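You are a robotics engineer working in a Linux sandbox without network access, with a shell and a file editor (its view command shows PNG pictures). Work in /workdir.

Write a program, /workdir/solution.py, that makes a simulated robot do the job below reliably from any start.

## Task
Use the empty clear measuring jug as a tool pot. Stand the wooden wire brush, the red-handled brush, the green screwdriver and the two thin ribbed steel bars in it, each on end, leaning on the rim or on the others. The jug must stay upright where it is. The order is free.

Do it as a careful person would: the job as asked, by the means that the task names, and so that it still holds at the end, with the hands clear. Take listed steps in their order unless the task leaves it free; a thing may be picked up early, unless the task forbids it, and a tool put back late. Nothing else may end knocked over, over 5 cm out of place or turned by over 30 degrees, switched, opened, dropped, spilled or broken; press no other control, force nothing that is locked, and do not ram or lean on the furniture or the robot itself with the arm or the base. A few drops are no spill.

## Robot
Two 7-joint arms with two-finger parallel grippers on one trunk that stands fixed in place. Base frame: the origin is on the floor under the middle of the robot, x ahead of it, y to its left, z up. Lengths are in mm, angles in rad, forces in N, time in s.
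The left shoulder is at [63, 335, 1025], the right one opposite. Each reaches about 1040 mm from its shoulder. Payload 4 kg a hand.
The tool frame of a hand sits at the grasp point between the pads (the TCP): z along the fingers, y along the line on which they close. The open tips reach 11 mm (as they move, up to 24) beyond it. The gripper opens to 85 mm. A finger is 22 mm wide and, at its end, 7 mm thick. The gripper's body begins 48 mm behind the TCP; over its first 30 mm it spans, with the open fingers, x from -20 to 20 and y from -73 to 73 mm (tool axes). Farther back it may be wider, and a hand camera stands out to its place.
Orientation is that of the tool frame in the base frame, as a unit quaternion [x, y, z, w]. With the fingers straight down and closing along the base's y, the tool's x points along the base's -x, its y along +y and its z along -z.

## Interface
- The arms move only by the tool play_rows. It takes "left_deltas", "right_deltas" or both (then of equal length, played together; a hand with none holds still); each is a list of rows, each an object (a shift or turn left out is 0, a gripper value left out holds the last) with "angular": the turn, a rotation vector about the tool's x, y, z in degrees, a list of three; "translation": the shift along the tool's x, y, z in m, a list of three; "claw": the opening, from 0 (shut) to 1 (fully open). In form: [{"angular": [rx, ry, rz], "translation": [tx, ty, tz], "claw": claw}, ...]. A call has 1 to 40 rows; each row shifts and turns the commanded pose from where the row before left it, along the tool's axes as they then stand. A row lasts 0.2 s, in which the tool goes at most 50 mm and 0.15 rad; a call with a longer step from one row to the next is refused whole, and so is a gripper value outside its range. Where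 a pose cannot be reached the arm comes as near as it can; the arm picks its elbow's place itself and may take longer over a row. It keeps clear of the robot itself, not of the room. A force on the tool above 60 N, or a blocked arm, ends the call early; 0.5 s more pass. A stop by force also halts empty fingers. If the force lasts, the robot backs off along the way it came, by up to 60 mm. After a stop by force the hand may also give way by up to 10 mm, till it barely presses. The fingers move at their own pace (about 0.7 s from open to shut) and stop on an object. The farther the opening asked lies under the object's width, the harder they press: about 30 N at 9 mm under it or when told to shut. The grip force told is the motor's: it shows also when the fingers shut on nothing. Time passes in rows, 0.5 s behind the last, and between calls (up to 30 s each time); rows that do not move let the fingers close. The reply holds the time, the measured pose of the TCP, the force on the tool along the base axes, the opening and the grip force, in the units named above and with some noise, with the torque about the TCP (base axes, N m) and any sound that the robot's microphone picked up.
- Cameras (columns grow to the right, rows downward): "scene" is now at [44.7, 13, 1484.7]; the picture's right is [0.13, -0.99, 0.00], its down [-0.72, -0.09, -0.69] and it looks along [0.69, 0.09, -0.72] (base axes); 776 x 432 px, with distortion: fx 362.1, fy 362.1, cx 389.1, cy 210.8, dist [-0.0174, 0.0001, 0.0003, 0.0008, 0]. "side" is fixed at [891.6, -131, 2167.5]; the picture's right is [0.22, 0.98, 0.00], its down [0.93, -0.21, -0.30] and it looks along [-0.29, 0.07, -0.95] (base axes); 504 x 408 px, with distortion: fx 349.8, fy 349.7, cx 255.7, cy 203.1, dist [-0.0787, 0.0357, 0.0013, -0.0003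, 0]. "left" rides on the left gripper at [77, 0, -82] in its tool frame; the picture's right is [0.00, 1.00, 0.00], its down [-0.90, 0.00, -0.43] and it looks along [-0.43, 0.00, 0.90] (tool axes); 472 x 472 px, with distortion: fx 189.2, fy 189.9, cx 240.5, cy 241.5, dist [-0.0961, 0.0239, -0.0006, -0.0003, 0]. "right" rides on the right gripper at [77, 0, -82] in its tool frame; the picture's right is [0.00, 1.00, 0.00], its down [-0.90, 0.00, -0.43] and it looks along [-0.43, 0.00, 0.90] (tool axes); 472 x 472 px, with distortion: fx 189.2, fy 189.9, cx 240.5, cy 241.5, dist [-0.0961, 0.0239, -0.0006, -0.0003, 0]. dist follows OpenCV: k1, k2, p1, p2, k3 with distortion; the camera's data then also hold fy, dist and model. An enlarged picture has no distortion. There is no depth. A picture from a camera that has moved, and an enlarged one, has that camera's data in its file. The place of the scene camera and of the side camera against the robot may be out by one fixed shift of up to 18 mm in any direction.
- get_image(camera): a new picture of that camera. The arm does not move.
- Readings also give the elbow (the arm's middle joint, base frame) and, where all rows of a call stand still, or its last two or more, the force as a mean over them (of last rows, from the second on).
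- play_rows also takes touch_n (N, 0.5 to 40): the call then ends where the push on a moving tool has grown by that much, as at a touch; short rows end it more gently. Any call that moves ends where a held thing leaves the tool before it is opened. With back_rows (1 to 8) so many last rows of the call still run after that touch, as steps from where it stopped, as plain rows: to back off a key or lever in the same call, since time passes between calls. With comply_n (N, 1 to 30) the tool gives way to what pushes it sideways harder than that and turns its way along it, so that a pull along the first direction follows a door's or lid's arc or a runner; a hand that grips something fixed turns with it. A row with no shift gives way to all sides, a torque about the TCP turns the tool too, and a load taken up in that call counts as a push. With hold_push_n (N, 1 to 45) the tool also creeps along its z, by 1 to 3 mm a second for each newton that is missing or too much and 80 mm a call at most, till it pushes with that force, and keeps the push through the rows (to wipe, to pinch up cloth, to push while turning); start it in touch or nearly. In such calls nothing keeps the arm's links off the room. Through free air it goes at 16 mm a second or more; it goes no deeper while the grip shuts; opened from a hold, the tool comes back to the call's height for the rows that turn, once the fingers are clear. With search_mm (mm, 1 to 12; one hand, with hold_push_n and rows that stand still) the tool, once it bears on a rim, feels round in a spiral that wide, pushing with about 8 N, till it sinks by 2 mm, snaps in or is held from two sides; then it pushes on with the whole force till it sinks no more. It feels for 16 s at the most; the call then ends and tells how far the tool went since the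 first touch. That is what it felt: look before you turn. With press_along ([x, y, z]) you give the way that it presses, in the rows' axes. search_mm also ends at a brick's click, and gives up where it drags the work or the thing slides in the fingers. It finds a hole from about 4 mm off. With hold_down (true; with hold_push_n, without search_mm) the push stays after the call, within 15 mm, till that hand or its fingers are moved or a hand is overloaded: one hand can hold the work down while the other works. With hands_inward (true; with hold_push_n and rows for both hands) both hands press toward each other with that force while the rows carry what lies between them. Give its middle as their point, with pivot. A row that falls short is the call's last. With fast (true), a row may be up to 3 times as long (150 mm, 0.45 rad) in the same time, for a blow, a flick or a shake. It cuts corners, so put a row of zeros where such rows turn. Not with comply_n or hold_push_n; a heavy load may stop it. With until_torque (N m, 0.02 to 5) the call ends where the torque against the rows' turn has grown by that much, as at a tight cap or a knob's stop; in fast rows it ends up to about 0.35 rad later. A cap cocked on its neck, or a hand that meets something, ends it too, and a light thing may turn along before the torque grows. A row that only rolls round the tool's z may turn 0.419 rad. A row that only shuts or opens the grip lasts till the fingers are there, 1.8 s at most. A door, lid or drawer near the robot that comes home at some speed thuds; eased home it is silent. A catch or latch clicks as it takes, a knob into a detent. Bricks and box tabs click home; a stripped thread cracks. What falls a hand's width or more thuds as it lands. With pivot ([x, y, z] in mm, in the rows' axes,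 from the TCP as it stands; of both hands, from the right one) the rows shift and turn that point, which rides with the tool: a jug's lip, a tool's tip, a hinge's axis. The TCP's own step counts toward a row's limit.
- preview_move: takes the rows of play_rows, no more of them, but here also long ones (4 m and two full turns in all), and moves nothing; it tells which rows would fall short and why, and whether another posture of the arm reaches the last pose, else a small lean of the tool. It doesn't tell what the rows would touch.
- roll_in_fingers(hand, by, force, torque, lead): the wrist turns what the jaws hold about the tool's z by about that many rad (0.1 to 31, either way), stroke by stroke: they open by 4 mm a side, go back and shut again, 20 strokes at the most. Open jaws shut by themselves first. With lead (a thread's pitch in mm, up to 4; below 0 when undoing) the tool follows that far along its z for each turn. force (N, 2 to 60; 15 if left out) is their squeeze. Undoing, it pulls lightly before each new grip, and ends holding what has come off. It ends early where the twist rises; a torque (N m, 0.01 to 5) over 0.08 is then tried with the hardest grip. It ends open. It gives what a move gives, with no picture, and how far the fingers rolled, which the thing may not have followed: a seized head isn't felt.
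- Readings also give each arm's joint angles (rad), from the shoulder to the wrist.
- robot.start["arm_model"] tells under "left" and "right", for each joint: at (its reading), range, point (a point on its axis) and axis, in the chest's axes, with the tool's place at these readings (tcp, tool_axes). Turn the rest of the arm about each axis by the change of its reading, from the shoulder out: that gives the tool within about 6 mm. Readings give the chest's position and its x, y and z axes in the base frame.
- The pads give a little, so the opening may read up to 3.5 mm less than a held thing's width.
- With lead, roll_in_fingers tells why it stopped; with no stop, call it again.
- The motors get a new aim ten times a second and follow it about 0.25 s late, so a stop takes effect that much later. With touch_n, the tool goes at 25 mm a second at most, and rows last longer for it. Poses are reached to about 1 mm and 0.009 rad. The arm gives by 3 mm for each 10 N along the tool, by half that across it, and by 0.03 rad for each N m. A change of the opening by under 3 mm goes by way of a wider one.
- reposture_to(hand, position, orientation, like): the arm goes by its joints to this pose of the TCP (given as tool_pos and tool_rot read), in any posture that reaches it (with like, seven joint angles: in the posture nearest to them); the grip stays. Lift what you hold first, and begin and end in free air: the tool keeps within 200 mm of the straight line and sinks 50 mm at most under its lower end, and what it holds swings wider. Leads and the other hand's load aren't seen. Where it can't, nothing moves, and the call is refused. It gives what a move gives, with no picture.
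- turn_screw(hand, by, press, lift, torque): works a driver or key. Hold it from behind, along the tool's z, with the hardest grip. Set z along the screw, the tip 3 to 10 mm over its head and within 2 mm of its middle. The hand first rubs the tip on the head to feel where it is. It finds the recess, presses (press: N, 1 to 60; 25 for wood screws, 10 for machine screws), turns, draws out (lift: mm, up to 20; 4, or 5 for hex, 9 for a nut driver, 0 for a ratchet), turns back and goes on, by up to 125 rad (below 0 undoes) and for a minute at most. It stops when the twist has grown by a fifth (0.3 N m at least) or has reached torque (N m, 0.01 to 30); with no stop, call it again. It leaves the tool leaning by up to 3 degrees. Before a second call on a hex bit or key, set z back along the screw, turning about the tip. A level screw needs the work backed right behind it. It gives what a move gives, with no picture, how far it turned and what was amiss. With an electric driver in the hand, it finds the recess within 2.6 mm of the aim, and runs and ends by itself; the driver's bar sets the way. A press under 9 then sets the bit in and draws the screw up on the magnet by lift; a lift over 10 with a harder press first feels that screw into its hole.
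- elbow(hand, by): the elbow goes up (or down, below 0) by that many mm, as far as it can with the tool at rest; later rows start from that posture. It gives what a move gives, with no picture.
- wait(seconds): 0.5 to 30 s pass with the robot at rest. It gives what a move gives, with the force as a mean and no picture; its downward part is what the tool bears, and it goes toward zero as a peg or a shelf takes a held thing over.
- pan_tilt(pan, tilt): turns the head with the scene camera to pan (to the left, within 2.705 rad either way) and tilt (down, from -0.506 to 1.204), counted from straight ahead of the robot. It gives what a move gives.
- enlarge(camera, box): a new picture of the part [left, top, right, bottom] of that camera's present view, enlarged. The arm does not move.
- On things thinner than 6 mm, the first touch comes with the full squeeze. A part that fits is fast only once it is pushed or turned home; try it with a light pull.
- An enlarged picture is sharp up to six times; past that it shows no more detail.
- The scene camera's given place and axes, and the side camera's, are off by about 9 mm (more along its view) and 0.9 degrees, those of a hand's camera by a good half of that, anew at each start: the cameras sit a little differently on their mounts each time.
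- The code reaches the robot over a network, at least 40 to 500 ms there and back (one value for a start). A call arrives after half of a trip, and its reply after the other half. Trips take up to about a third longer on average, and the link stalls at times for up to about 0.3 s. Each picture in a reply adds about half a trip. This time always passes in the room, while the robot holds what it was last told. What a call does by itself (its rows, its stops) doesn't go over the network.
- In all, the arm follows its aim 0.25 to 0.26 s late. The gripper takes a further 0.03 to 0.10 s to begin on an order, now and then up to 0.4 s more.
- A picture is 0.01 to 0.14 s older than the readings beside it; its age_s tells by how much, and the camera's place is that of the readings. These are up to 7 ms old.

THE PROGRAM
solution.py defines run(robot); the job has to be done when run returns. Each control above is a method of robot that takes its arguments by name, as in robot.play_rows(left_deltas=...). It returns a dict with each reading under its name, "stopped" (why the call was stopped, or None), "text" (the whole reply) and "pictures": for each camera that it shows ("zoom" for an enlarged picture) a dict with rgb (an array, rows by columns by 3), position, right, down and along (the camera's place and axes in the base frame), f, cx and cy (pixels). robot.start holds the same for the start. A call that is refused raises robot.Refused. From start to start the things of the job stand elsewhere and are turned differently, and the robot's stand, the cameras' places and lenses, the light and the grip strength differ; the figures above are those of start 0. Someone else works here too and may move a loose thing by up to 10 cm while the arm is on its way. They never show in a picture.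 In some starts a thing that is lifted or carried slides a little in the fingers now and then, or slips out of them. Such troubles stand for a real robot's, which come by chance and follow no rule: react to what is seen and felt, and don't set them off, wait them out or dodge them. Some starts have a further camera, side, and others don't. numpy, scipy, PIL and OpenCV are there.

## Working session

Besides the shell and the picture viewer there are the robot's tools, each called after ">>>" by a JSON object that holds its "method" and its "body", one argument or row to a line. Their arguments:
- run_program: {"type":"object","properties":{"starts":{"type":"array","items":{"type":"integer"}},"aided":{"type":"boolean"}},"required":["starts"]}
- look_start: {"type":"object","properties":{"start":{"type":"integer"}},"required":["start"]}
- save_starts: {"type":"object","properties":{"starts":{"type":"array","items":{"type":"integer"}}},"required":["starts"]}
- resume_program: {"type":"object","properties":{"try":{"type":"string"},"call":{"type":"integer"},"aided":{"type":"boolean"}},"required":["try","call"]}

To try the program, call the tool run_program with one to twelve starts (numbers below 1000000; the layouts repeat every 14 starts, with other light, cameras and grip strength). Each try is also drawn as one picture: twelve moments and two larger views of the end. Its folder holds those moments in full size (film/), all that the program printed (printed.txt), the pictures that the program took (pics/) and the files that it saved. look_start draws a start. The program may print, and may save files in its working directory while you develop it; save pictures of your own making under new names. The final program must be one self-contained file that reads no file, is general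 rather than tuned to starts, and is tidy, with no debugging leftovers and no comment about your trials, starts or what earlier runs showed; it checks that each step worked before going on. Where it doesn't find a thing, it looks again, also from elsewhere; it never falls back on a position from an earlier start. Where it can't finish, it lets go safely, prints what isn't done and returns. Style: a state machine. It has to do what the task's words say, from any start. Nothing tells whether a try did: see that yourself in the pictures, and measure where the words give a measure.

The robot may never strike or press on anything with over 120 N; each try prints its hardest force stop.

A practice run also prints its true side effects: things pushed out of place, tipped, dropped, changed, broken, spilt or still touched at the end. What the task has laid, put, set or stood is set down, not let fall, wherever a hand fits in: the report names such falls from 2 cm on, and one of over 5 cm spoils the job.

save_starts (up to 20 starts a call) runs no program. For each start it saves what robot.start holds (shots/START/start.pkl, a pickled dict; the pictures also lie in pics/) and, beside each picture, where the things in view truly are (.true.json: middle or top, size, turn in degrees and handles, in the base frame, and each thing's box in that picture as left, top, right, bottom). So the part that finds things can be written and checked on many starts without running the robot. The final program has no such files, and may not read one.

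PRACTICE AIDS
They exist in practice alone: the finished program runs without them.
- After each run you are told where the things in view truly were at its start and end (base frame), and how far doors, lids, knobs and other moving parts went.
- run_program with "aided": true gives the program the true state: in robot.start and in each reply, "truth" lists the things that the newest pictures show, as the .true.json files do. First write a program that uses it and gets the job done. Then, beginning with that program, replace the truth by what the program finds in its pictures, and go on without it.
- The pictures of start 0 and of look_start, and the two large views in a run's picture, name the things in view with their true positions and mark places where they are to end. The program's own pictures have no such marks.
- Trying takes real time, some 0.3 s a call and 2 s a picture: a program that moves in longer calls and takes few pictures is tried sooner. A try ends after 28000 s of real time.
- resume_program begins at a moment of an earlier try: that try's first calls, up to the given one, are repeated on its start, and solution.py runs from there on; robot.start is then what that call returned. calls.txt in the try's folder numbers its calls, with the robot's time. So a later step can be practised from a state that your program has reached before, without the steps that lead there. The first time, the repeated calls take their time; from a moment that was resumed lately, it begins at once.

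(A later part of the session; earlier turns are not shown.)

```bash
cd /workdir; ls -R runs/002_start0; cut -c1-600 runs/002_start0/printed.txt | head -80; cat runs/002_start0/calls.txt | cut -c1-200
```

```text
runs/002_start0:
calls.txt
film
film.png
log.pkl
pics
printed.txt
solution.py

runs/002_start0/film:
00_0s.png
01_0s.png
02_5s.png
03_5s.png
04_5s.png
05_5s.png
06_10s.png
07_10s.png
08_10s.png
09_10s.png
10_10s.png
11_10s.png

runs/002_start0/pics:
000_left.json
000_left.png
000_right.json
000_right.png
000_scene.json
000_scene.png
000_side.json
000_side.png
003_scene.json
003_scene.png
004_zoom.json
004_zoom.png
005_zoom.json
005_zoom.png
006_zoom.json
006_zoom.png
009_left.json
009_left.png
010_zoom.json
010_zoom.png
011_scene.json
011_scene.png
/workdir/runs/002_start0 ['Refused', 'start']
[{'name': 'wire brush', 'centre': [728.0, -376.0, 920.0], 'size': [266.0, 30.0, 40.0], 'yaw': 155.0, 'tilt': 0, 'foot_top_z': [900.0, 940.0], 'handles': [[797.0, -408.0, 933.0]]}, {'name': 'measuring jug', 'centre': [716.0, 77.0, 972.0], 'size': [173.0, 120.0, 145.0], 'yaw': 2.0, 'tilt': 0, 'foot_top_z': [900.0, 1045.0], 'handles': [[796.0, 80.0, 980.0]]}, {'name': 'grease brush', 'centre': [573.0, 475.0, 908.0], 'size': [220.0, 51.0, 17.0], 'yaw': -80.0, 'tilt': 0, 'foot_top_z': [900.0, 917.0], 'handles': [[562.0, 538.0, 908.0]]}, {'name': 'cross screwdriver', 'centre': [817.0, 412.0, 915.0],
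PREVIEW {'stopped': None, 'text': 'left hand would fall short: row 9, 10 (row 9: joint 6, 7 at its end (1 is at the shoulder); short by 16.0 mm and 0.0 rad; another posture of the arm reaches the last pose)', 'left hand would fall short': 'row 9, 10 (row 9: joint 6, 7 at its end (1 is at the shoulder); short by 16.0 mm and 0.0 rad; another posture of the arm reaches the last pose)', 'truth': [{'name': 'wire brush', 'centre': [728.0, -376.0, 920.0], 'size': [266.0, 30.0, 40.0], 'yaw': 155.0, 'tilt': 0, 'foot_top_z': [900.0, 940.0], 'handles': [[797.0, -408.0, 933.0]]}, {'name': 'measuring jug',
4.813663721084595 time: 4.9
left_tool_pos: [347.8, 500.6, 1235.0]
left_tool_rot: [0.0, 1.0, -0.001, 0.0]
left_contact_force: [0.3, -0.1, -0.2]
left_ft_torque: [0.0, 0.01, 0.03]
left_width: 85.2
left_gripper_force: 0.1
left_joint angles: [1.583, -0.504, 1.269, 1.183, 0.546, 2.053, 3.063]
left_elbow: [69.8, 526.8, 1394.6]
left hand out of reach, approached as far as the arm can: row 9 (row 9: joint 6, 7 at its end (1 is at the shoulder); short by 20.0 mm and 0.0 rad)
right_tool_pos: [325.0, -558.6, 1235.9]
right_tool_rot: [0.0, 1.0, 0.0, 0.0]
right_contact_force: [0.0, -0.3, -0.9]
right_ft_torque: [-0.01, -0.02, -0.02]
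right_width: 85.1
right_gripper_force: 0.1
right_joint angles: [-0.49, 0.122, 0.279, 1.117, -0.035, 1.906, -2.386]
right_elbow: [104.7, -363.1, 1440.7]
left joints allow a turn about the tool's z of: [0.0, -6.283]
chest position: [0.0, 0.1, 1024.9]
chest axes: [[1.0, 0.0001, 0.0], [-0.0001, 1.0, 0.0], [0.0, 0.0, 1.0]]
head pan, tilt: [0.129, 0.808] ['stopped', 'text', 'time', 'left_tool_pos', 'left_tool_rot', 'left_contact_force', 'left_ft_torque', 'left_width', 'left_gripper_force', 'left_joint angles', 'left_elbow', 'left hand out of reach, approached as far as the arm can', 'right_tool_pos', 'right_tool_rot', 'right_contact_force', 'right_ft_torque', 'right_width', 'right_gripper_force', 'right_joint angles', 'right_elbow', "left joints allow a turn about the tool's z of", 'chest position', 'chest axes', 'head pan, tilt', 'truth', 'pictures'] []
pic 1.4424831867218018 taken ['stopped', 'text', 'taken', 'truth', 'pictures']
zoom 1.3384621143341064 3.62 times; it has an f, cx and cy of its own {'position': array([  44.7,   13. , 1484.7]), 'right': array([ 0.1281, -0.9918,  0.    ]), 'down': array([-0.7171, -0.0927, -0.6908]), 'along': array([ 0.6851,  0.0885, -0.723 ]), 'f': 1311.4, 'cx': 330.3, 'cy': 475.1, 'age_s': 0.03, 'rgb': (436, 776, 3)}
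zoom 1.3078186511993408 3.32 times; it has an f, cx and cy of its own {'position': array([  44.7,   13. , 1484.7]), 'right': array([ 0.1281, -0.9918,  0.    ]), 'down': array([-0.7171, -0.0926, -0.6908]), 'along': array([ 0.6851,  0.0885, -0.723 ]), 'f': 1201.9, 'cx': 854.4, 'cy': 405.5, 'age_s': 0.04, 'rgb': (436, 776, 3)}
zoom 1.2699384689331055 2.88 times; it has an f, cx and cy of its own {'position': array([  44.7,   13. , 1484.7]), 'right': array([ 0.1281, -0.9918,  0.    ]), 'down': array([-0.7171, -0.0926, -0.6908]), 'along': array([ 0.6851,  0.0885, -0.723 ]), 'f': 1042.5, 'cx': -107.8, 'cy': 264.2, 'age_s': 0.017, 'rgb': (436, 776, 3)}
[[-1.000000e+00 -0.000000e+00  6.123234e-17]
 [ 0.000000e+00  1.000000e+00  0.000000e+00]
 [-6.123234e-17  0.000000e+00 -1.000000e+00]]
PREVIEW {'stopped': None, 'text': 'left hand would fall short: row 9, 10, 11, 12 (row 9: joint 1, 6 at its end (1 is at the shoulder); short by 22.0 mm and 0.0 rad; no clear posture reaches the last pose from here; it does with the tool turned by [0.0, -0.524, 0.0] rad about the base axes)', 'left hand would fall short': 'row 9, 10, 11, 12 (row 9: joint 1, 6 at its end (1 is at the shoulder); short by 22.0 mm and 0.0 rad; no clear posture reaches the last pose from here; it does with the tool turned by [0.0, -0.524, 0.0] rad about the base axes)', 'truth': [{'name': 'wire brush', 'centre': [72
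3.6018788814544678 time: 9.4
left_tool_pos: [556.2, 218.5, 1209.4]
left_tool_rot: [-0.001, 1.0, 0.001, 0.002]
left_contact_force: [-0.3, -0.4, 0.0]
left_ft_torque: [0.01, 0.0, 0.0]
left_width: 85.2
left_gripper_force: 0.1
left_joint angles: [3.063, -0.63, 2.276, 0.574, 0.536, 2.058, 2.731]
left_elbow: [302.8, 329.9, 1368.1]
left hand out of reach, approached as far as the arm can: row 9 (row 9: joint 1, 6 at its end (1 is at the shoulder); short by 20.0 mm and 0.0 rad)
right_tool_pos: [324.9, -558.8, 1236.0]
right_tool_rot: [0.0, 1.0, 0.0, 0.0]
right_contact_force: [0.3, 0.5, -0.1]
right_ft_torque: [-0.01, -0.01, 0.0]
right_width: 85.1
right_gripper_force: 0.0
right_joint angles: [-0.49, 0.122, 0.279, 1.117, -0.035, 1.906, -2.386]
right_elbow: [104.7, -363.1, 1440.7]
left joints allow a turn about the tool's z of: [0.349, -5.76]
chest position: [0.0, 0.1, 1024.9]
chest axes: [[1.0, -0.0001, 0.0], [0.0001, 1.0, 0.0], [0.0, 0.0, 1.0]]
head pan, tilt: [0.129, 0.808] ['stopped', 'text', 'time', 'left_tool_pos', 'left_tool_rot', 'left_contact_force', 'left_ft_torque', 'left_width', 'left_gripper_force', 'left_joint angles', 'left_elbow', 'left hand out of reach, approached as far as the arm can', 'right_tool_pos', 'right_tool_rot', 'right_contact_force', 'right_ft_torque', 'right_width', 'right_gripper_force', 'right_joint angles', 'right_elbow', "left joints allow a turn about the tool's z of", 'chest position', 'chest axes', 'head pan, tilt', 'truth', 'pictures'] []
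pic 1.1856927871704102 taken ['stopped', 'text', 'taken', 'truth', 'pictures']
zoom 1.068108320236206 1.83 times; it has an f, cx and cy of its own {'position': array([ 479.6,  218.5, 1291. ]), 'right': array([-0.0013,  1.    ,  0.0022]), 'down': array([9.000e-01, 2.000e-04, 4.358e-01]), 'along': array([ 0.4358,  0.0025, -0.9   ]), 'f': 346.5, 'cx': 236.7, 'cy': 238.5, 'age_s': 0.048, 'rgb': (472, 472, 3)}
pic 1.4479568004608154 taken ['stopped', 'text', 'taken', 'truth', 'pictures']
1 0.1 s preview_move
2 4.9 s play_rows
3 5.1 s get_image
4 5.5 s enlarge
5 5.8 s enlarge
6 6.1 s enlarge
7 6.4 s preview_move
8 9.4 s play_rows
9 9.6 s get_image
10 9.9 s enlarge
11 10.2 s get_image
```

View /workdir/runs/002_start0/film.png

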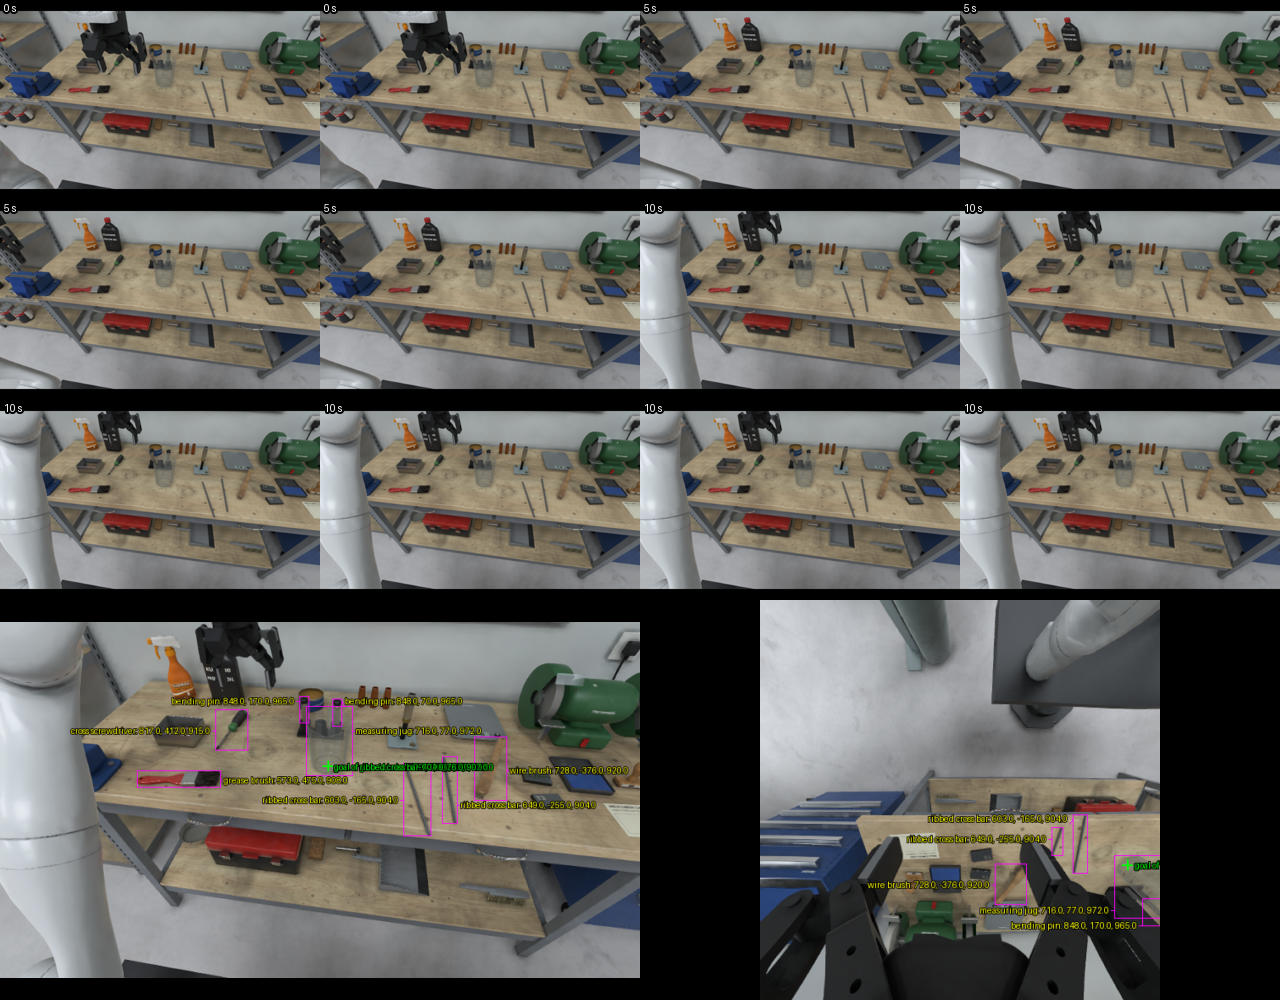

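```bash
cd /workdir/runs/002_start0/pics; python -c "
import cv2,numpy as np
a=[cv2.imread(f) for f in ['003_scene.png','004_zoom.png','005_zoom.png','006_zoom.png','009_left.png','010_zoom.png']]
a[0]=cv2.resize(a[0],(776,436))
r3=np.hstack([a[4],a[5],np.zeros((472,1552-944,3),np.uint8)])
cv2.imwrite('/workdir/pics/a.png',np.vstack([np.hstack(a[:2]),np.hstack(a[2:4]),r3]))"
```

```text
(no output)
```

View /workdir/pics/a.png

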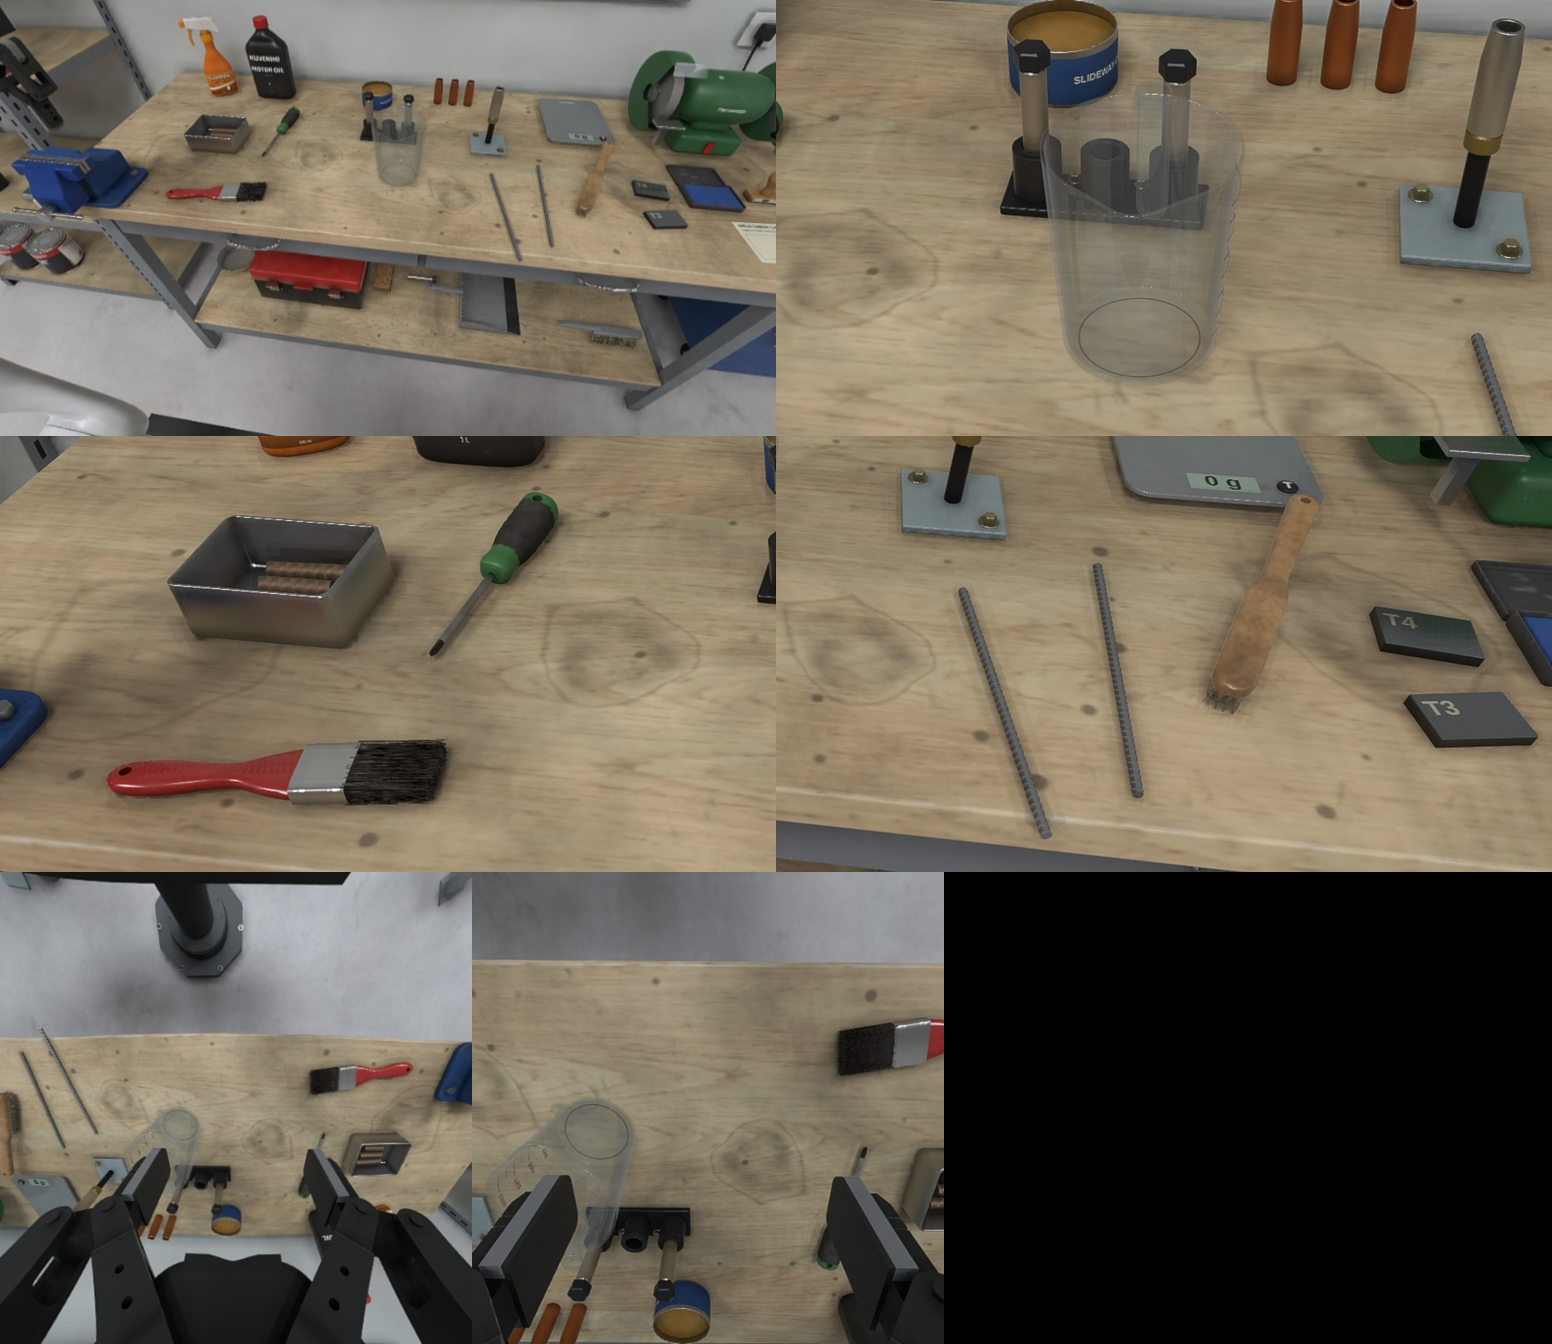

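```bash
mkdir -p /workdir/dev/src && cd /workdir/dev && cat > klib.py <<'E'
import numpy as np, pickle, time, os, sys
from scipy.spatial.transform import Rotation as Rot
UP=np.array([0,0,1.])
def unit(v):
    v=np.asarray(v,float); return v/np.linalg.norm(v,axis=-1,keepdims=True)
def pose(r,h): return np.array(r[h+'_tool_pos'],float), Rot.from_quat(r[h+'_tool_rot']).as_matrix()
def skew(a): return np.array([[0,-a[2],a[1]],[a[2],0,-a[0]],[-a[1],a[0],0]])
class Kin:
    def __init__(s,m,chest):
        s.at=np.array(m['at']); s.lo,s.hi=np.array(m['range']).T
        s.pt=np.array(m['point'])+chest; s.ax=unit(m['axis'])
        s.tcp=np.array(m['tcp'])+chest; s.R=Rot.from_matrix(np.array(m['tool_axes']).T).as_matrix()
        s.K=[skew(a) for a in s.ax]
    def fk(s,q):
        q=np.atleast_2d(q); n=len(q)
        R=np.tile(np.eye(3),(n,1,1)); t=np.zeros((n,3)); P=[];A=[]
        for i in range(7):
            p=R@s.pt[i]+t; P.append(p); A.append(R@s.ax[i])
            d=(q[:,i]-s.at[i])[:,None,None]
            R=R@(np.eye(3)+np.sin(d)*s.K[i]+(1-np.cos(d))*(s.K[i]@s.K[i]))
            t=p-R@s.pt[i]
        return R@s.tcp+t,R@s.R,np.stack(P,1),np.stack(A,1)
    def ik(s,p,R,q,iters=30,bias=0.3):
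        p=np.atleast_2d(p); R=R.reshape(-1,3,3); q=np.broadcast_to(q,(len(p),7)).copy()
        for it in range(iters):
            pc,Rc,P,A=s.fk(q)
            e=np.hstack([(p-pc)/400,Rot.from_matrix(R@Rc.transpose(0,2,1)).as_rotvec()])
            J=np.concatenate([np.cross(A,pc[:,None]-P)/400,A],2).transpose(0,2,1)
            pull=np.zeros_like(q); pull[:,2]=-bias*q[:,2]*(it<iters-4)
            r=e-np.einsum('nij,nj->ni',J,pull)
            dq=pull+np.einsum('nji,nj->ni',J,np.linalg.solve(J@J.transpose(0,2,1)+1e-3*np.eye(6),r[...,None])[...,0])
            dq/=np.maximum(1,np.abs(dq).max(1,keepdims=True)/0.5)
            q=np.clip(q+dq,s.lo,s.hi)
        pc,Rc,P,A=s.fk(q)
        return q,np.linalg.norm(p-pc,axis=1)+300*Rot.from_matrix(R@Rc.transpose(0,2,1)).magnitude()
    def solve(s,p,R,near):
        seeds=[near]
        az=-np.arctan2(p[1]-s.pt[1][1],p[0]-s.pt[1][0])*-s.ax[0][2]
        for q5 in(-2,-1,0,1,2):
            for q6 in(-1,1):
                for q7 in (-2,0,2): seeds.append([az,.5,0,1.5,q5,q6,q7])
        seeds=np.array(seeds); n=len(seeds)
        q,e=s.ik(np.tile(p,(n,1)),np.tile(R,(n,1,1)),seeds,40)
        c=np.abs(q-near).max(1)+.3*np.abs(q-near).sum(1)+100*(e>1)+5*(np.minimum(q-s.lo,s.hi-q).min(1)<.1)+3*np.abs(q[:,2])
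        i=c.argmin(); return q[i],e[i]
def rows_to(p0,R0,p1,R1,step=45,ang=0.14,claw=None):
    rv=Rot.from_matrix(R0.T@R1).as_rotvec()
    n=int(max(1,np.ceil(np.linalg.norm(p1-p0)/step),np.ceil(np.linalg.norm(rv)/ang)))
    rows=[]
    for i in range(n):
        R=R0@Rot.from_rotvec(rv*i/n).as_matrix()
        row={'translation':list(R.T@(p1-p0)/n/1000),'angular':list(np.degrees(rv/n))}
        if claw is not None: row['claw']=claw
        rows.append(row)
    return rows
def H(az,pitch,top=True):
    az,pitch=np.radians(az),np.radians(pitch)
    z=np.array([np.cos(az)*np.cos(pitch),np.sin(az)*np.cos(pitch),-np.sin(pitch)])
    y=np.array([-np.sin(az),np.cos(az),0])*(-1 if top else 1)
    return np.stack([np.cross(y,z),y,z],1)
def tip_ext(w): return 24.3-57.15*(1-np.sqrt(1-((w/2-5)/57.15)**2))
class Bot:
    def __init__(s,robot,verbose=True):
        s.robot=robot; s.r=robot.start; s.log=[]; s.v=verbose
        m=robot.start.get('arm_model') or pickle.load(open('/workdir/shots/0/start.pkl','rb'))['arm_model']
        s.kin={h:Kin(m[h],np.array(robot.start['chest position'])) for h in('left','right')}
        s.truth=robot.start.get('truth')
    def pose(s,h): return pose(s.r,h)
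    def q(s,h): return np.array(s.r[h+'_joint angles'])
    def show(s,h,tag):
        r=s.r
        extra={k:v for k,v in r.items() if not any(k.startswith(x) for x in('left_','right_','chest','head','text','time','truth','pictures','stopped','left joints','right joints'))}
        print(f"{tag} t={r['time']} {h} p={r[h+'_tool_pos']} F={r[h+'_contact_force']} T={r[h+'_ft_torque']} w={r[h+'_width']} g={r[h+'_gripper_force']} q={r[h+'_joint angles']} stop={r['stopped']} {extra}")
    def play(s,h,rows,tag='rows',**k):
        for i in range(0,len(rows),40):
            s.r=s.robot.play_rows(**{h+'_deltas':rows[i:i+40]},**k); s.show(h,tag)
            if s.r['stopped']: break
    def go(s,h,p,R=None,claw=None,step=45,ang=.14,**k):
        p0,R0=s.pose(h)
        s.play(h,rows_to(p0,R0,np.array(p,float),R0 if R is None else R,step,ang,claw),'go',**k)
    def grip(s,h,w):
        s.play(h,[{'claw':float(np.clip(w/85,0,1))}],'grip')
    def jump(s,h,p,R):
        q,e=s.kin[h].solve(np.array(p,float),R,s.q(h))
        print('  want q',q.round(2),e.round(1))
        s.r=s.robot.reposture_to(hand=h,position=list(map(float,p)),orientation=list(Rot.from_matrix(R).as_quat()),like=list(q)); s.show(h,'jump')
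    def wait(s,h,t):
        s.r=s.robot.wait(seconds=t); s.show(h,'wait')
    def pic(s,c,box=None):
        x=s.robot.get_image(camera=c) if box is None else s.robot.enlarge(camera=c,box=[int(b) for b in box])
        s.truth=x.get('truth')
        p=dict(x['pictures'][c if box is None else 'zoom']); p['cam']=c; p['reply']={k:v for k,v in s.r.items() if k!='pictures'}; p['truth']=s.truth
        s.log.append(p); return p
    def zoom_at(s,c,pt,half):
        cam=s.robot.start['pictures'].get(c) or s.pic(c)
        d=np.array(pt)-cam['position']; u=cam['cx']+cam['f']*(d@cam['right'])/(d@cam['along']); v=cam['cy']+cam['f']*(d@cam['down'])/(d@cam['along'])
        return s.pic(c,[u-half*1.8,max(0,v-half),u+half*1.8,max(0,v-half)+2*half])
    def save(s): pickle.dump(s.log,open('log.pkl','wb'))
    def things(s,name): return [t for t in s.truth if name in t['name']]
E
cat > ../solution.py <<'E'
import sys; sys.path.insert(0,'/workdir/dev')
from klib import *
def run(robot):
    b=Bot(robot)
    try: go(b)
    finally: b.save()
def go(b):
    h='right'
    b.jump('left',[400,560,1200],H(30,70))
    b.jump(h,[500,-300,1150],H(0,60))
    b.wait(h,3)
    J=np.array([701,76,900.])
    for k,(c,yaw,a) in enumerate([((603,-165),10,45),((649,-255),-2,60)]):
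        u=np.array([np.cos(np.radians(yaw)),np.sin(np.radians(yaw)),0])
        G=np.array([*c,903.5])-u*(85 if k==0 else 95); L=210 if k==0 else 220
        R=H(yaw,a)
        # lowest finger corner at the bench
        low=np.array([-11,0,24.3]); 
        p=G-R@low-[0,0,3.5]
        b.grip(h,25)
        b.jump(h,p+[0,0,100],R); b.pic(h)
        b.go(h,p+[0,0,10]); b.go(h,p-[0,0,8],touch_n=3,step=2)
        print('expected',p)
        b.go(h,b.pose(h)[0]+[0,0,1.0])
        b.grip(h,0); b.pic(h); b.zoom_at('scene',G,40)
        p1,R1=b.pose(h)
        foot=R1.T@(G+u*L-p1); d=R1.T@u
        b.go(h,p1+[0,0,60],step=20); b.wait(h,3); b.pic(h); b.zoom_at('scene',G+u*80+[0,0,60],70)
        print(b.things('bar'))
        b.go(h,p1+[0,0,270])
        # placement
        az=35; lean=np.radians(17); la=np.radians([30,100][k])
        top=np.array([np.cos(la)*np.sin(lean),np.sin(la)*np.sin(lean),np.cos(lean)])
        F=J+np.array([np.cos(la)*8,np.sin(la)*8,5])
        R0=H(az,90-a,top=False)
        Rp=Rot.align_vectors([-top],[R0@d])[0].as_matrix()@R0
        pp=F-Rp@foot
        b.jump(h,pp+top*165,Rp); b.pic(h); b.pic('scene'); print(b.things('bar'))
        b.go(h,pp+top*25,step=20); b.go(h,pp-top*10,touch_n=1.5,step=2); print('expected',pp)
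        b.pic(h); b.zoom_at('scene',J+[0,0,120],70);print(b.things('bar'),b.things('jug'))
        b.grip(h,25); b.wait(h,1)
        b.go(h,b.pose(h)[0]-Rp[:,2]*70,step=15); b.go(h,b.pose(h)[0]+[0,0,80])
        b.pic(h); b.zoom_at('scene',J+[0,0,120],70);print(b.things('bar'),b.things('jug'))
        b.jump(h,[500,-300,1150],H(0,60))
    b.wait(h,20);b.zoom_at('scene',J+[0,0,120],70);print(b.things('bar'),b.things('jug'))
E
```

```text
(no output)
```

>>> {"method": "run_program", "body": {
  "starts": [0],
  "aided": true
}}

```text
start 0: the program crashed; ended at 41 s after 18 calls; force stops 0; side effects: cross bar is still touched; picture: runs/003_start0/film.png
truly, at the start (base frame, mm): wire brush middle [728.0, -376.0, 920.0], turned 155.0 degrees; measuring jug middle [716.0, 77.0, 972.0], turned 2.0 degrees; grease brush middle [573.0, 475.0, 908.0], turned -80.0 degrees; cross screwdriver middle [817.0, 412.0, 915.0], turned 173.0 degrees; ribbed cross bar middle [649.0, -255.0, 904.0], turned 178.0 degrees; ribbed cross bar middle [603.0, -165.0, 904.0], turned 10.0 degrees
truly, at the end (base frame, mm): wire brush middle [728.0, -376.0, 920.0], turned 155.0 degrees; measuring jug middle [716.0, 77.0, 972.0], turned 2.0 degrees; grease brush middle [573.0, 475.0, 908.0], turned -80.0 degrees; cross screwdriver middle [817.0, 412.0, 915.0], turned 173.0 degrees; ribbed cross bar middle [649.0, -255.0, 904.0], turned 178.0 degrees; ribbed cross bar middle [587.0, -166.0, 1128.0], turned 10.0 degrees; vice jaw middle [508.0, 760.0, 970.0], slid to -0.0 (shut 0.0, open 80.0); vice screw bar middle [433.0, 760.0, 946.0], turned to -0.0 degrees (shut 0.0, open 200.0); spattered gas nozzle middle [848.0, -140.0, 1022.0], turned 0.0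 degrees; rebar offcut middle [735.0, 560.0, 912.0], turned -93.0 degrees
truly, parts that move: vice jaw slides from 0 (shut) to 80 (open) mm: -0 at the start, -0 to -0 on the way, -0 at the end; vice screw bar turns from 0 (shut) to 200 (open) degrees: -0 at the start, -0 to -0 on the way, -0 at the end; right workbench drawer slides from 0 (shut) to 415 (open) mm: 0 at the start, 0 to 0 on the way, 0 at the end
1.0, -1.0, 0.3] T=[-0.01, 0.02, -0.05] w=25.2 g=0.0 q=[0.045, 0.342, -0.494, 2.382, 2.295, 0.482, -2.489] stop=None {}
grip t=31.5 right p=[509.3, -179.9, 925.9] F=[0.4, -0.5, 0.4] T=[-0.02, -0.04, 0.01] w=7.3 g=30.2 q=[0.045, 0.342, -0.494, 2.382, 2.297, 0.482, -2.489] stop=None {}
go t=33.5 right p=[508.9, -181.8, 984.9] F=[0.0, 0.9, -1.9] T=[-0.02, 0.08, 0.02] w=7.3 g=30.0 q=[0.143, 0.143, -0.326, 2.293, 1.794, 0.244, -1.983] stop=None {}
wait t=37.2 right p=[508.9, -181.4, 985.2] F=[0.4, -0.8, -0.5] T=[-0.02, 0.01, -0.01] w=7.3 g=30.0 q=[0.143, 0.143, -0.328, 2.293, 1.799, 0.248, -1.99] stop=None {}
[{'name': 'ribbed cross bar', 'centre': [649.0, -255.0, 904.0], 'size': [250.0, 7.0, 7.0], 'yaw': 178.0, 'tilt': 0, 'foot_top_z': [900.0, 907.0]}, {'name': 'ribbed cross bar', 'centre': [599.0, -166.0, 939.0], 'size': [250.0, 7.0, 7.0], 'yaw': 10.0, 'tilt': 16, 'foot_top_z': [900.0, 977.0]}, {'name': 'vice screw bar', 'centre': [433.0, 760.0, 946.0], 'handles': [[431.0, 760.0, 946.0]], 'moves': 'turns', 'axis': [-1.0, 0.0, 0.0], 'pivot': [449.0, 760.0, 946.0], 'now': -0.0, 'shut_open': [0.0, 200.0]}, {'name': 'rebar offcut', 'centre': [735.0, 560.0, 912.0], 'size': [44.0, 15.0, 15.0], 'yaw': -93.0, 'tilt': 0, 'foot_top_z': [904.0, 919.0]}]
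go t=40.9 right p=[508.4, -178.8, 1199.6] F=[0.0, -0.1, -0.9] T=[-0.03, 0.12, 0.03] w=7.3 g=29.6 q=[0.241, -0.126, -0.173, 1.768, 0.225, 0.744, -0.356] stop=None {}
  want q [ 0.52  1.37  0.    0.03 -0.15  2.04 -3.05] 710.0
Traceback (most recent call last):
  File "solution.py", line 5, in run
    try: go(b)
         ~~^^^
  File "solution.py", line 38, in go
    b.jump(h,pp+top*165,Rp); b.pic(h); b.pic('scene'); print(b.things('bar'))
    ~~~~~~^^^^^^^^^^^^^^^^^
  File "/workdir/dev/klib.py", line 86, in jump
    s.r=s.robot.reposture_to(hand=h,position=list(map(float,p)),orientation=list(Rot.from_matrix(R).as_quat()),like=list(q)); s.show(h,'jump')
        ~~~~~~~~~~~~~~~~~~~~^^^^^^^^^^^^^^^^^^^^^^^^^^^^^^^^^^^^^^^^^^^^^^^^^^^^^^^^^^^^^^^^^^^^^^^^^^^^^^^^^^^^^^^^^^^^^^^^
Refused: it found no way there; nothing moved
```

```bash
cd /workdir; cat > dev/sheet.py <<'E'
import sys,glob,cv2,numpy as np,os
def sheet(files,out,W=1800,h=436):
    rows=[];cur=[];w=0
    for f in files:
        im=cv2.imread(f) if isinstance(f,str) else f
        im=cv2.resize(im,(int(im.shape[1]*h/im.shape[0]),h),interpolation=cv2.INTER_AREA)
        if isinstance(f,str): cv2.putText(im,os.path.basename(f)[:-4],(3,16),0,.55,(0,255,255),2)
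        if w+im.shape[1]>W: rows.append(cur);cur=[];w=0
        cur.append(im);w+=im.shape[1]
    rows.append(cur)
    rows=[np.hstack(r) for r in rows]; W=max(r.shape[1] for r in rows)
    cv2.imwrite(out,np.vstack([np.pad(r,((0,0),(0,W-r.shape[1]),(0,0))) for r in rows]))
if __name__=='__main__':
    d=glob.glob(f'/workdir/runs/{int(sys.argv[1]):03d}_*')[0]
    lo,hi=(int(sys.argv[2]),int(sys.argv[3])) if len(sys.argv)>3 else (1,9999)
    fs=[f for f in sorted(glob.glob(d+'/pics/*.png')) if lo<=int(os.path.basename(f).split('_')[0])<=hi]
    sheet(fs,'/workdir/pics/a.png',h=int(sys.argv[4]) if len(sys.argv)>4 else 400)
E
python dev/sheet.py 3; head -14 runs/003_start0/printed.txt | cut -c1-260
```

```text
  want q [-0.62 -0.01 -0.    1.44 -0.03  1.37  0.1 ] 0.0
jump t=8.0 left p=[400.3, 560.3, 1200.2] F=[-0.3, 0.3, 0.9] T=[0.02, -0.03, -0.02] w=85.2 g=0.1 q=[-0.271, -0.023, 0.342, 1.447, -0.021, 1.37, 0.094] stop=None {}
  want q [ 0.1  -0.06  0.    1.72  0.06  0.96 -0.12] 0.0
jump t=15.4 right p=[499.9, -299.5, 1150.2] F=[0.3, 0.5, -0.1] T=[-0.01, -0.01, 0.0] w=85.1 g=0.0 q=[0.113, -0.063, 0.009, 1.717, 0.068, 0.967, -0.127] stop=None {}
wait t=19.1 right p=[499.9, -299.8, 1150.2] F=[-1.3, -0.8, -0.9] T=[-0.01, 0.01, 0.01] w=85.1 g=0.0 q=[0.113, -0.063, 0.009, 1.717, 0.066, 0.967, -0.127] stop=None {}
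grip t=20.6 right p=[499.9, -299.8, 1150.2] F=[-0.3, 0.2, 0.6] T=[0.0, 0.0, -0.01] w=25.2 g=0.0 q=[0.113, -0.063, 0.009, 1.717, 0.066, 0.967, -0.127] stop=None {}
  want q [ 0.44  0.04  0.    2.22  1.05  0.21 -1.22] 0.0
jump t=24.6 right p=[510.3, -180.9, 1025.2] F=[-1.1, 0.2, -0.4] T=[0.03, 0.0, 0.0] w=25.2 g=0.1 q=[0.271, 0.049, -0.175, 2.217, 1.072, 0.227, -1.253] stop=None {}
go t=27.1 right p=[511.3, -184.0, 936.1] F=[0.7, 0.2, 0.2] T=[0.01, -0.05, -0.02] w=25.2 g=0.2 q=[0.04, 0.302, -0.469, 2.368, 2.274, 0.426, -2.452] stop=None {}
go t=29.3 right p=[509.0, -180.1, 924.5] F=[-0.7, 0.1, 1.0] T=[-0.01, 0.01, 0.03] w=25.2 g=0.4 q=[0.045, 0.346, -0.496, 2.384, 2.3, 0.485, -2.492] stop=stopped in row 7 (right hand): the force on the tool changed by as much as was asked; the commanded pose now
expected [ 510.0296966  -181.39317289  924.96086938]
go t=30.2 right p=[509.1, -180.0, 925.8] F=[-1.0, -1.0, 0.3] T=[-0.01, 0.02, -0.05] w=25.2 g=0.0 q=[0.045, 0.342, -0.494, 2.382, 2.295, 0.482, -2.489] stop=None {}
grip t=31.5 right p=[509.3, -179.9, 925.9] F=[0.4, -0.5, 0.4] T=[-0.02, -0.04, 0.01] w=7.3 g=30.2 q=[0.045, 0.342, -0.494, 2.382, 2.297, 0.482, -2.489] stop=None {}
go t=33.5 right p=[508.9, -181.8, 984.9] F=[0.0, 0.9, -1.9] T=[-0.02, 0.08, 0.02] w=7.3 g=30.0 q=[0.143, 0.143, -0.326, 2.293, 1.794, 0.244, -1.983] stop=None {}
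```

View /workdir/pics/a.png

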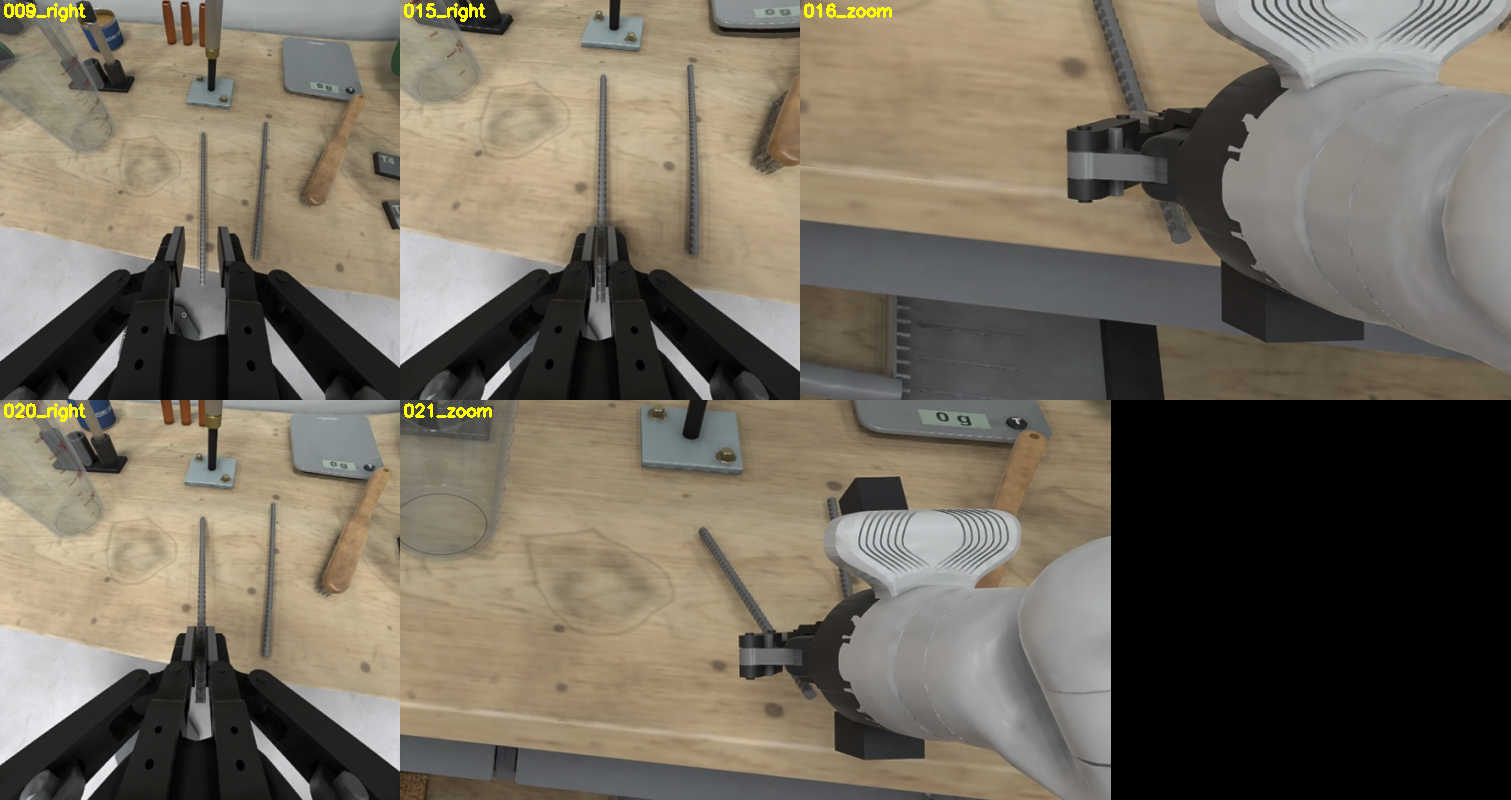

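```bash
cd /workdir; cat > solution.py <<'E'
import sys; sys.path.insert(0,'/workdir/dev')
from klib import *
def run(robot):
    b=Bot(robot)
    try: go(b)
    finally: b.save()
def dirv(a): return np.array([np.cos(np.radians(a)),np.sin(np.radians(a)),0])
def tr(b):
    for t in b.truth:
        if any(k in t['name'] for k in('cross','brush','jug')): print('     ',t['name'],t['centre'],t['yaw'],t['tilt'],t['foot_top_z'])
def go(b):
    park={'left':([400,560,1200],H(30,70)),'right':([400,-560,1200],H(-30,70))}
    for h in park: b.jump(h,*park[h])
    J=np.array([701,76,900.])
    jobs=[('left',(573,475),-80,220,190,908.5,90,901,45,20,0,0,18),
          ('left',(817,412),-7,204,180,915,80,903,35,6,0,70,15),
          ('right',(728,-376),-25,266,200,933,90,918,55,30,10,-65,15),
          ('right',(603,-165),190,250,190,903.5,90,900,25,7,10,125,15),
          ('right',(649,-255),178,250,200,903.5,90,900,25,7,10,-120,15)]
    for h,c,yaw,length,L,zc,a,ztip,wopen,w,az,la,fr in jobs:
        print('=====',c)
        u=dirv(yaw); a=np.radians(a); n=-UP
        G=np.array([*c,zc])-u*(L-length/2)
        z=np.cos(a)*u+np.sin(a)*n; x=-np.sin(a)*u+np.cos(a)*n
        R=np.stack([x,np.cross(z,x),z],1)
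        depth=(zc-ztip-11*abs(np.cos(a)))/np.sin(a)
        p=G-z*(tip_ext(w)-depth)
        b.grip(h,wopen)
        b.jump(h,p+[0,0,130],R); b.pic(h)
        b.go(h,p+[0,0,10])
        if ztip<=900:
            b.go(h,p-[0,0,8],touch_n=3,step=2); print('expected',p)
            b.go(h,b.pose(h)[0]+[0,0,1.0])
        else: b.go(h,p)
        b.grip(h,0); b.pic(h)
        p1,R1=b.pose(h)
        foot=R1.T@(G+u*L-p1); d=R1.T@u
        b.go(h,p1+[0,0,80],step=20); b.wait(h,3); b.pic('scene'); tr(b)
        b.go(h,p1+[0,0,230])
        R0=H(az,90-np.degrees(a))
        F=J+dirv(la)*fr+[0,0,4]
        half={20:8,6:3,30:8,7:3.5}[w]
        lean=np.arctan((57-half-fr)/141); top=dirv(la)*np.sin(lean)+UP*np.cos(lean)
        Rp=Rot.align_vectors([-top],[R0@d])[0].as_matrix()@R0
        pp=F-Rp@foot
        b.jump(h,pp+top*170,Rp); b.pic(h); b.zoom_at('scene',J+[0,0,250],90); tr(b)
        b.go(h,pp+top*25,step=20); b.go(h,pp-top*10,touch_n=2,step=2); print('expected',pp)
        b.zoom_at('scene',J+[0,0,120],70);tr(b)
        b.grip(h,w+20); b.wait(h,1)
        b.go(h,b.pose(h)[0]-Rp[:,2]*70,step=15); b.go(h,b.pose(h)[0]+[0,0,120])
        b.jump(h,*park[h])
        b.zoom_at('scene',J+[0,0,120],70);tr(b)
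    b.wait(h,30);b.zoom_at('scene',J+[0,0,120],70);tr(b)
E
```

```text
(no output)
```

>>> {"method": "run_program", "body": {
  "starts": [0],
  "aided": true
}}

```text
start 0: the program crashed; ended at 83 s after 37 calls; force stops 0; side effects: screwdriver is still touched; picture: runs/004_start0/film.png
truly, at the start (base frame, mm): wire brush middle [728.0, -376.0, 920.0], turned 155.0 degrees; measuring jug middle [716.0, 77.0, 972.0], turned 2.0 degrees; grease brush middle [573.0, 475.0, 908.0], turned -80.0 degrees; cross screwdriver middle [817.0, 412.0, 915.0], turned 173.0 degrees; ribbed cross bar middle [649.0, -255.0, 904.0], turned 178.0 degrees; ribbed cross bar middle [603.0, -165.0, 904.0], turned 10.0 degrees
truly, at the end (base frame, mm): wire brush middle [728.0, -376.0, 920.0], turned 155.0 degrees; measuring jug middle [689.0, 70.0, 973.0], turned 17.0 degrees; grease brush middle [759.0, 73.0, 1027.0], turned 5.0 degrees; cross screwdriver middle [777.0, 420.0, 1001.0], turned 173.0 degrees; ribbed cross bar middle [649.0, -255.0, 904.0], turned 178.0 degrees; ribbed cross bar middle [603.0, -165.0, 904.0], turned 10.0 degrees; offcut tin middle [768.0, 560.0, 925.0], turned -90.0 degrees; rebar offcut middle [735.0, 560.0, 912.0], turned -93.0 degrees; rebar offcut middle [757.0, 560.0, 912.0], turned -91.0 degrees; rebar offcut middle [779.0, 560.0, 912.0], turned -89.0 degrees; rebar offcut middle [801.0, 560.0, 912.0], turned -87.0 degrees; lid middle [1028.0, 500.0, 1115.0], turned -90.0 degrees; bending pin middle [848.0, 170.0, 965.0], turned 0.0 degrees; motor oil bottle middle [1028.0, 500.0, 1011.0], turned -90.0 degrees; left workbench drawer middle [695.0, 404.0, 778.0], slid to 0.0 (shut 0.0, open 415.0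); steel test coupon middle [628.0, -500.0, 905.0], turned -80.0 degrees
truly, parts that move: vice jaw slides from 0 (shut) to 80 (open) mm: -0 at the start, -0 to -0 on the way, -0 at the end; vice screw bar turns from 0 (shut) to 200 (open) degrees: -0 at the start, -0 to -0 on the way, -0 at the end; left workbench drawer slides from 0 (shut) to 415 (open) mm: 0 at the start, 0 to 0 on the way, 0 at the end
.0 q=[-0.15, 0.86, 0.024, 0.888, -0.07, 1.222, -2.834] stop=None {}
go t=73.6 left p=[737.9, 423.0, 929.8] F=[-0.1, 0.4, 1.0] T=[-0.01, -0.03, 0.01] w=34.6 g=0.0 q=[-0.148, 0.874, 0.026, 0.888, -0.072, 1.208, -2.833] stop=None {}
grip t=74.9 left p=[737.9, 422.9, 929.7] F=[0.0, -0.4, 0.1] T=[0.0, 0.04, -0.02] w=6.0 g=29.0 q=[-0.148, 0.874, 0.026, 0.89, -0.072, 1.208, -2.833] stop=None {}
go t=76.8 left p=[738.7, 419.8, 1009.3] F=[0.3, -0.8, 0.1] T=[0.0, 0.0, 0.0] w=6.0 g=29.4 q=[-0.14, 0.855, 0.045, 0.674, -0.082, 1.443, -2.847] stop=None {}
wait t=80.5 left p=[738.7, 419.8, 1008.8] F=[0.3, -0.3, -1.2] T=[-0.02, 0.04, -0.01] w=6.0 g=29.6 q=[-0.14, 0.853, 0.045, 0.675, -0.082, 1.442, -2.847] stop=None {}
      wire brush [728.0, -376.0, 920.0] 155.0 0 [900.0, 940.0]
      measuring jug [689.0, 70.0, 973.0] 17.0 0 [900.0, 1045.0]
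      grease brush [759.0, 73.0, 1027.0] 5.0 98 [922.0, 1132.0]
      cross screwdriver [812.0, 411.0, 954.0] 172.0 29 [891.0, 1018.0]
      ribbed cross bar [649.0, -255.0, 904.0] 178.0 0 [900.0, 907.0]
      ribbed cross bar [603.0, -165.0, 904.0] 10.0 0 [900.0, 907.0]
go t=82.8 left p=[737.2, 424.1, 1097.2] F=[-0.3, 0.1, -1.3] T=[-0.01, 0.01, -0.01] w=6.0 g=29.2 q=[-0.159, 1.014, 0.056, 0.042, -0.103, 1.915, -2.875] stop=None {'left hand out of reach, approached as far as the arm can': 'row 3 (row 3: joint 4 at its end (1 is at the shoulder); short by 25.0 mm and 0.0 rad)'}
  want q [ 0.35  0.23  0.    1.7   1.85  0.3  -2.2 ] 0.0
Traceback (most recent call last):
  File "solution.py", line 5, in run
    try: go(b)
         ~~^^^
  File "solution.py", line 46, in go
    b.jump(h,pp+top*170,Rp); b.pic(h); b.zoom_at('scene',J+[0,0,250],90); tr(b)
    ~~~~~~^^^^^^^^^^^^^^^^^
  File "/workdir/dev/klib.py", line 86, in jump
    s.r=s.robot.reposture_to(hand=h,position=list(map(float,p)),orientation=list(Rot.from_matrix(R).as_quat()),like=list(q)); s.show(h,'jump')
        ~~~~~~~~~~~~~~~~~~~~^^^^^^^^^^^^^^^^^^^^^^^^^^^^^^^^^^^^^^^^^^^^^^^^^^^^^^^^^^^^^^^^^^^^^^^^^^^^^^^^^^^^^^^^^^^^^^^^
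Refused: it found no way there; nothing moved
```

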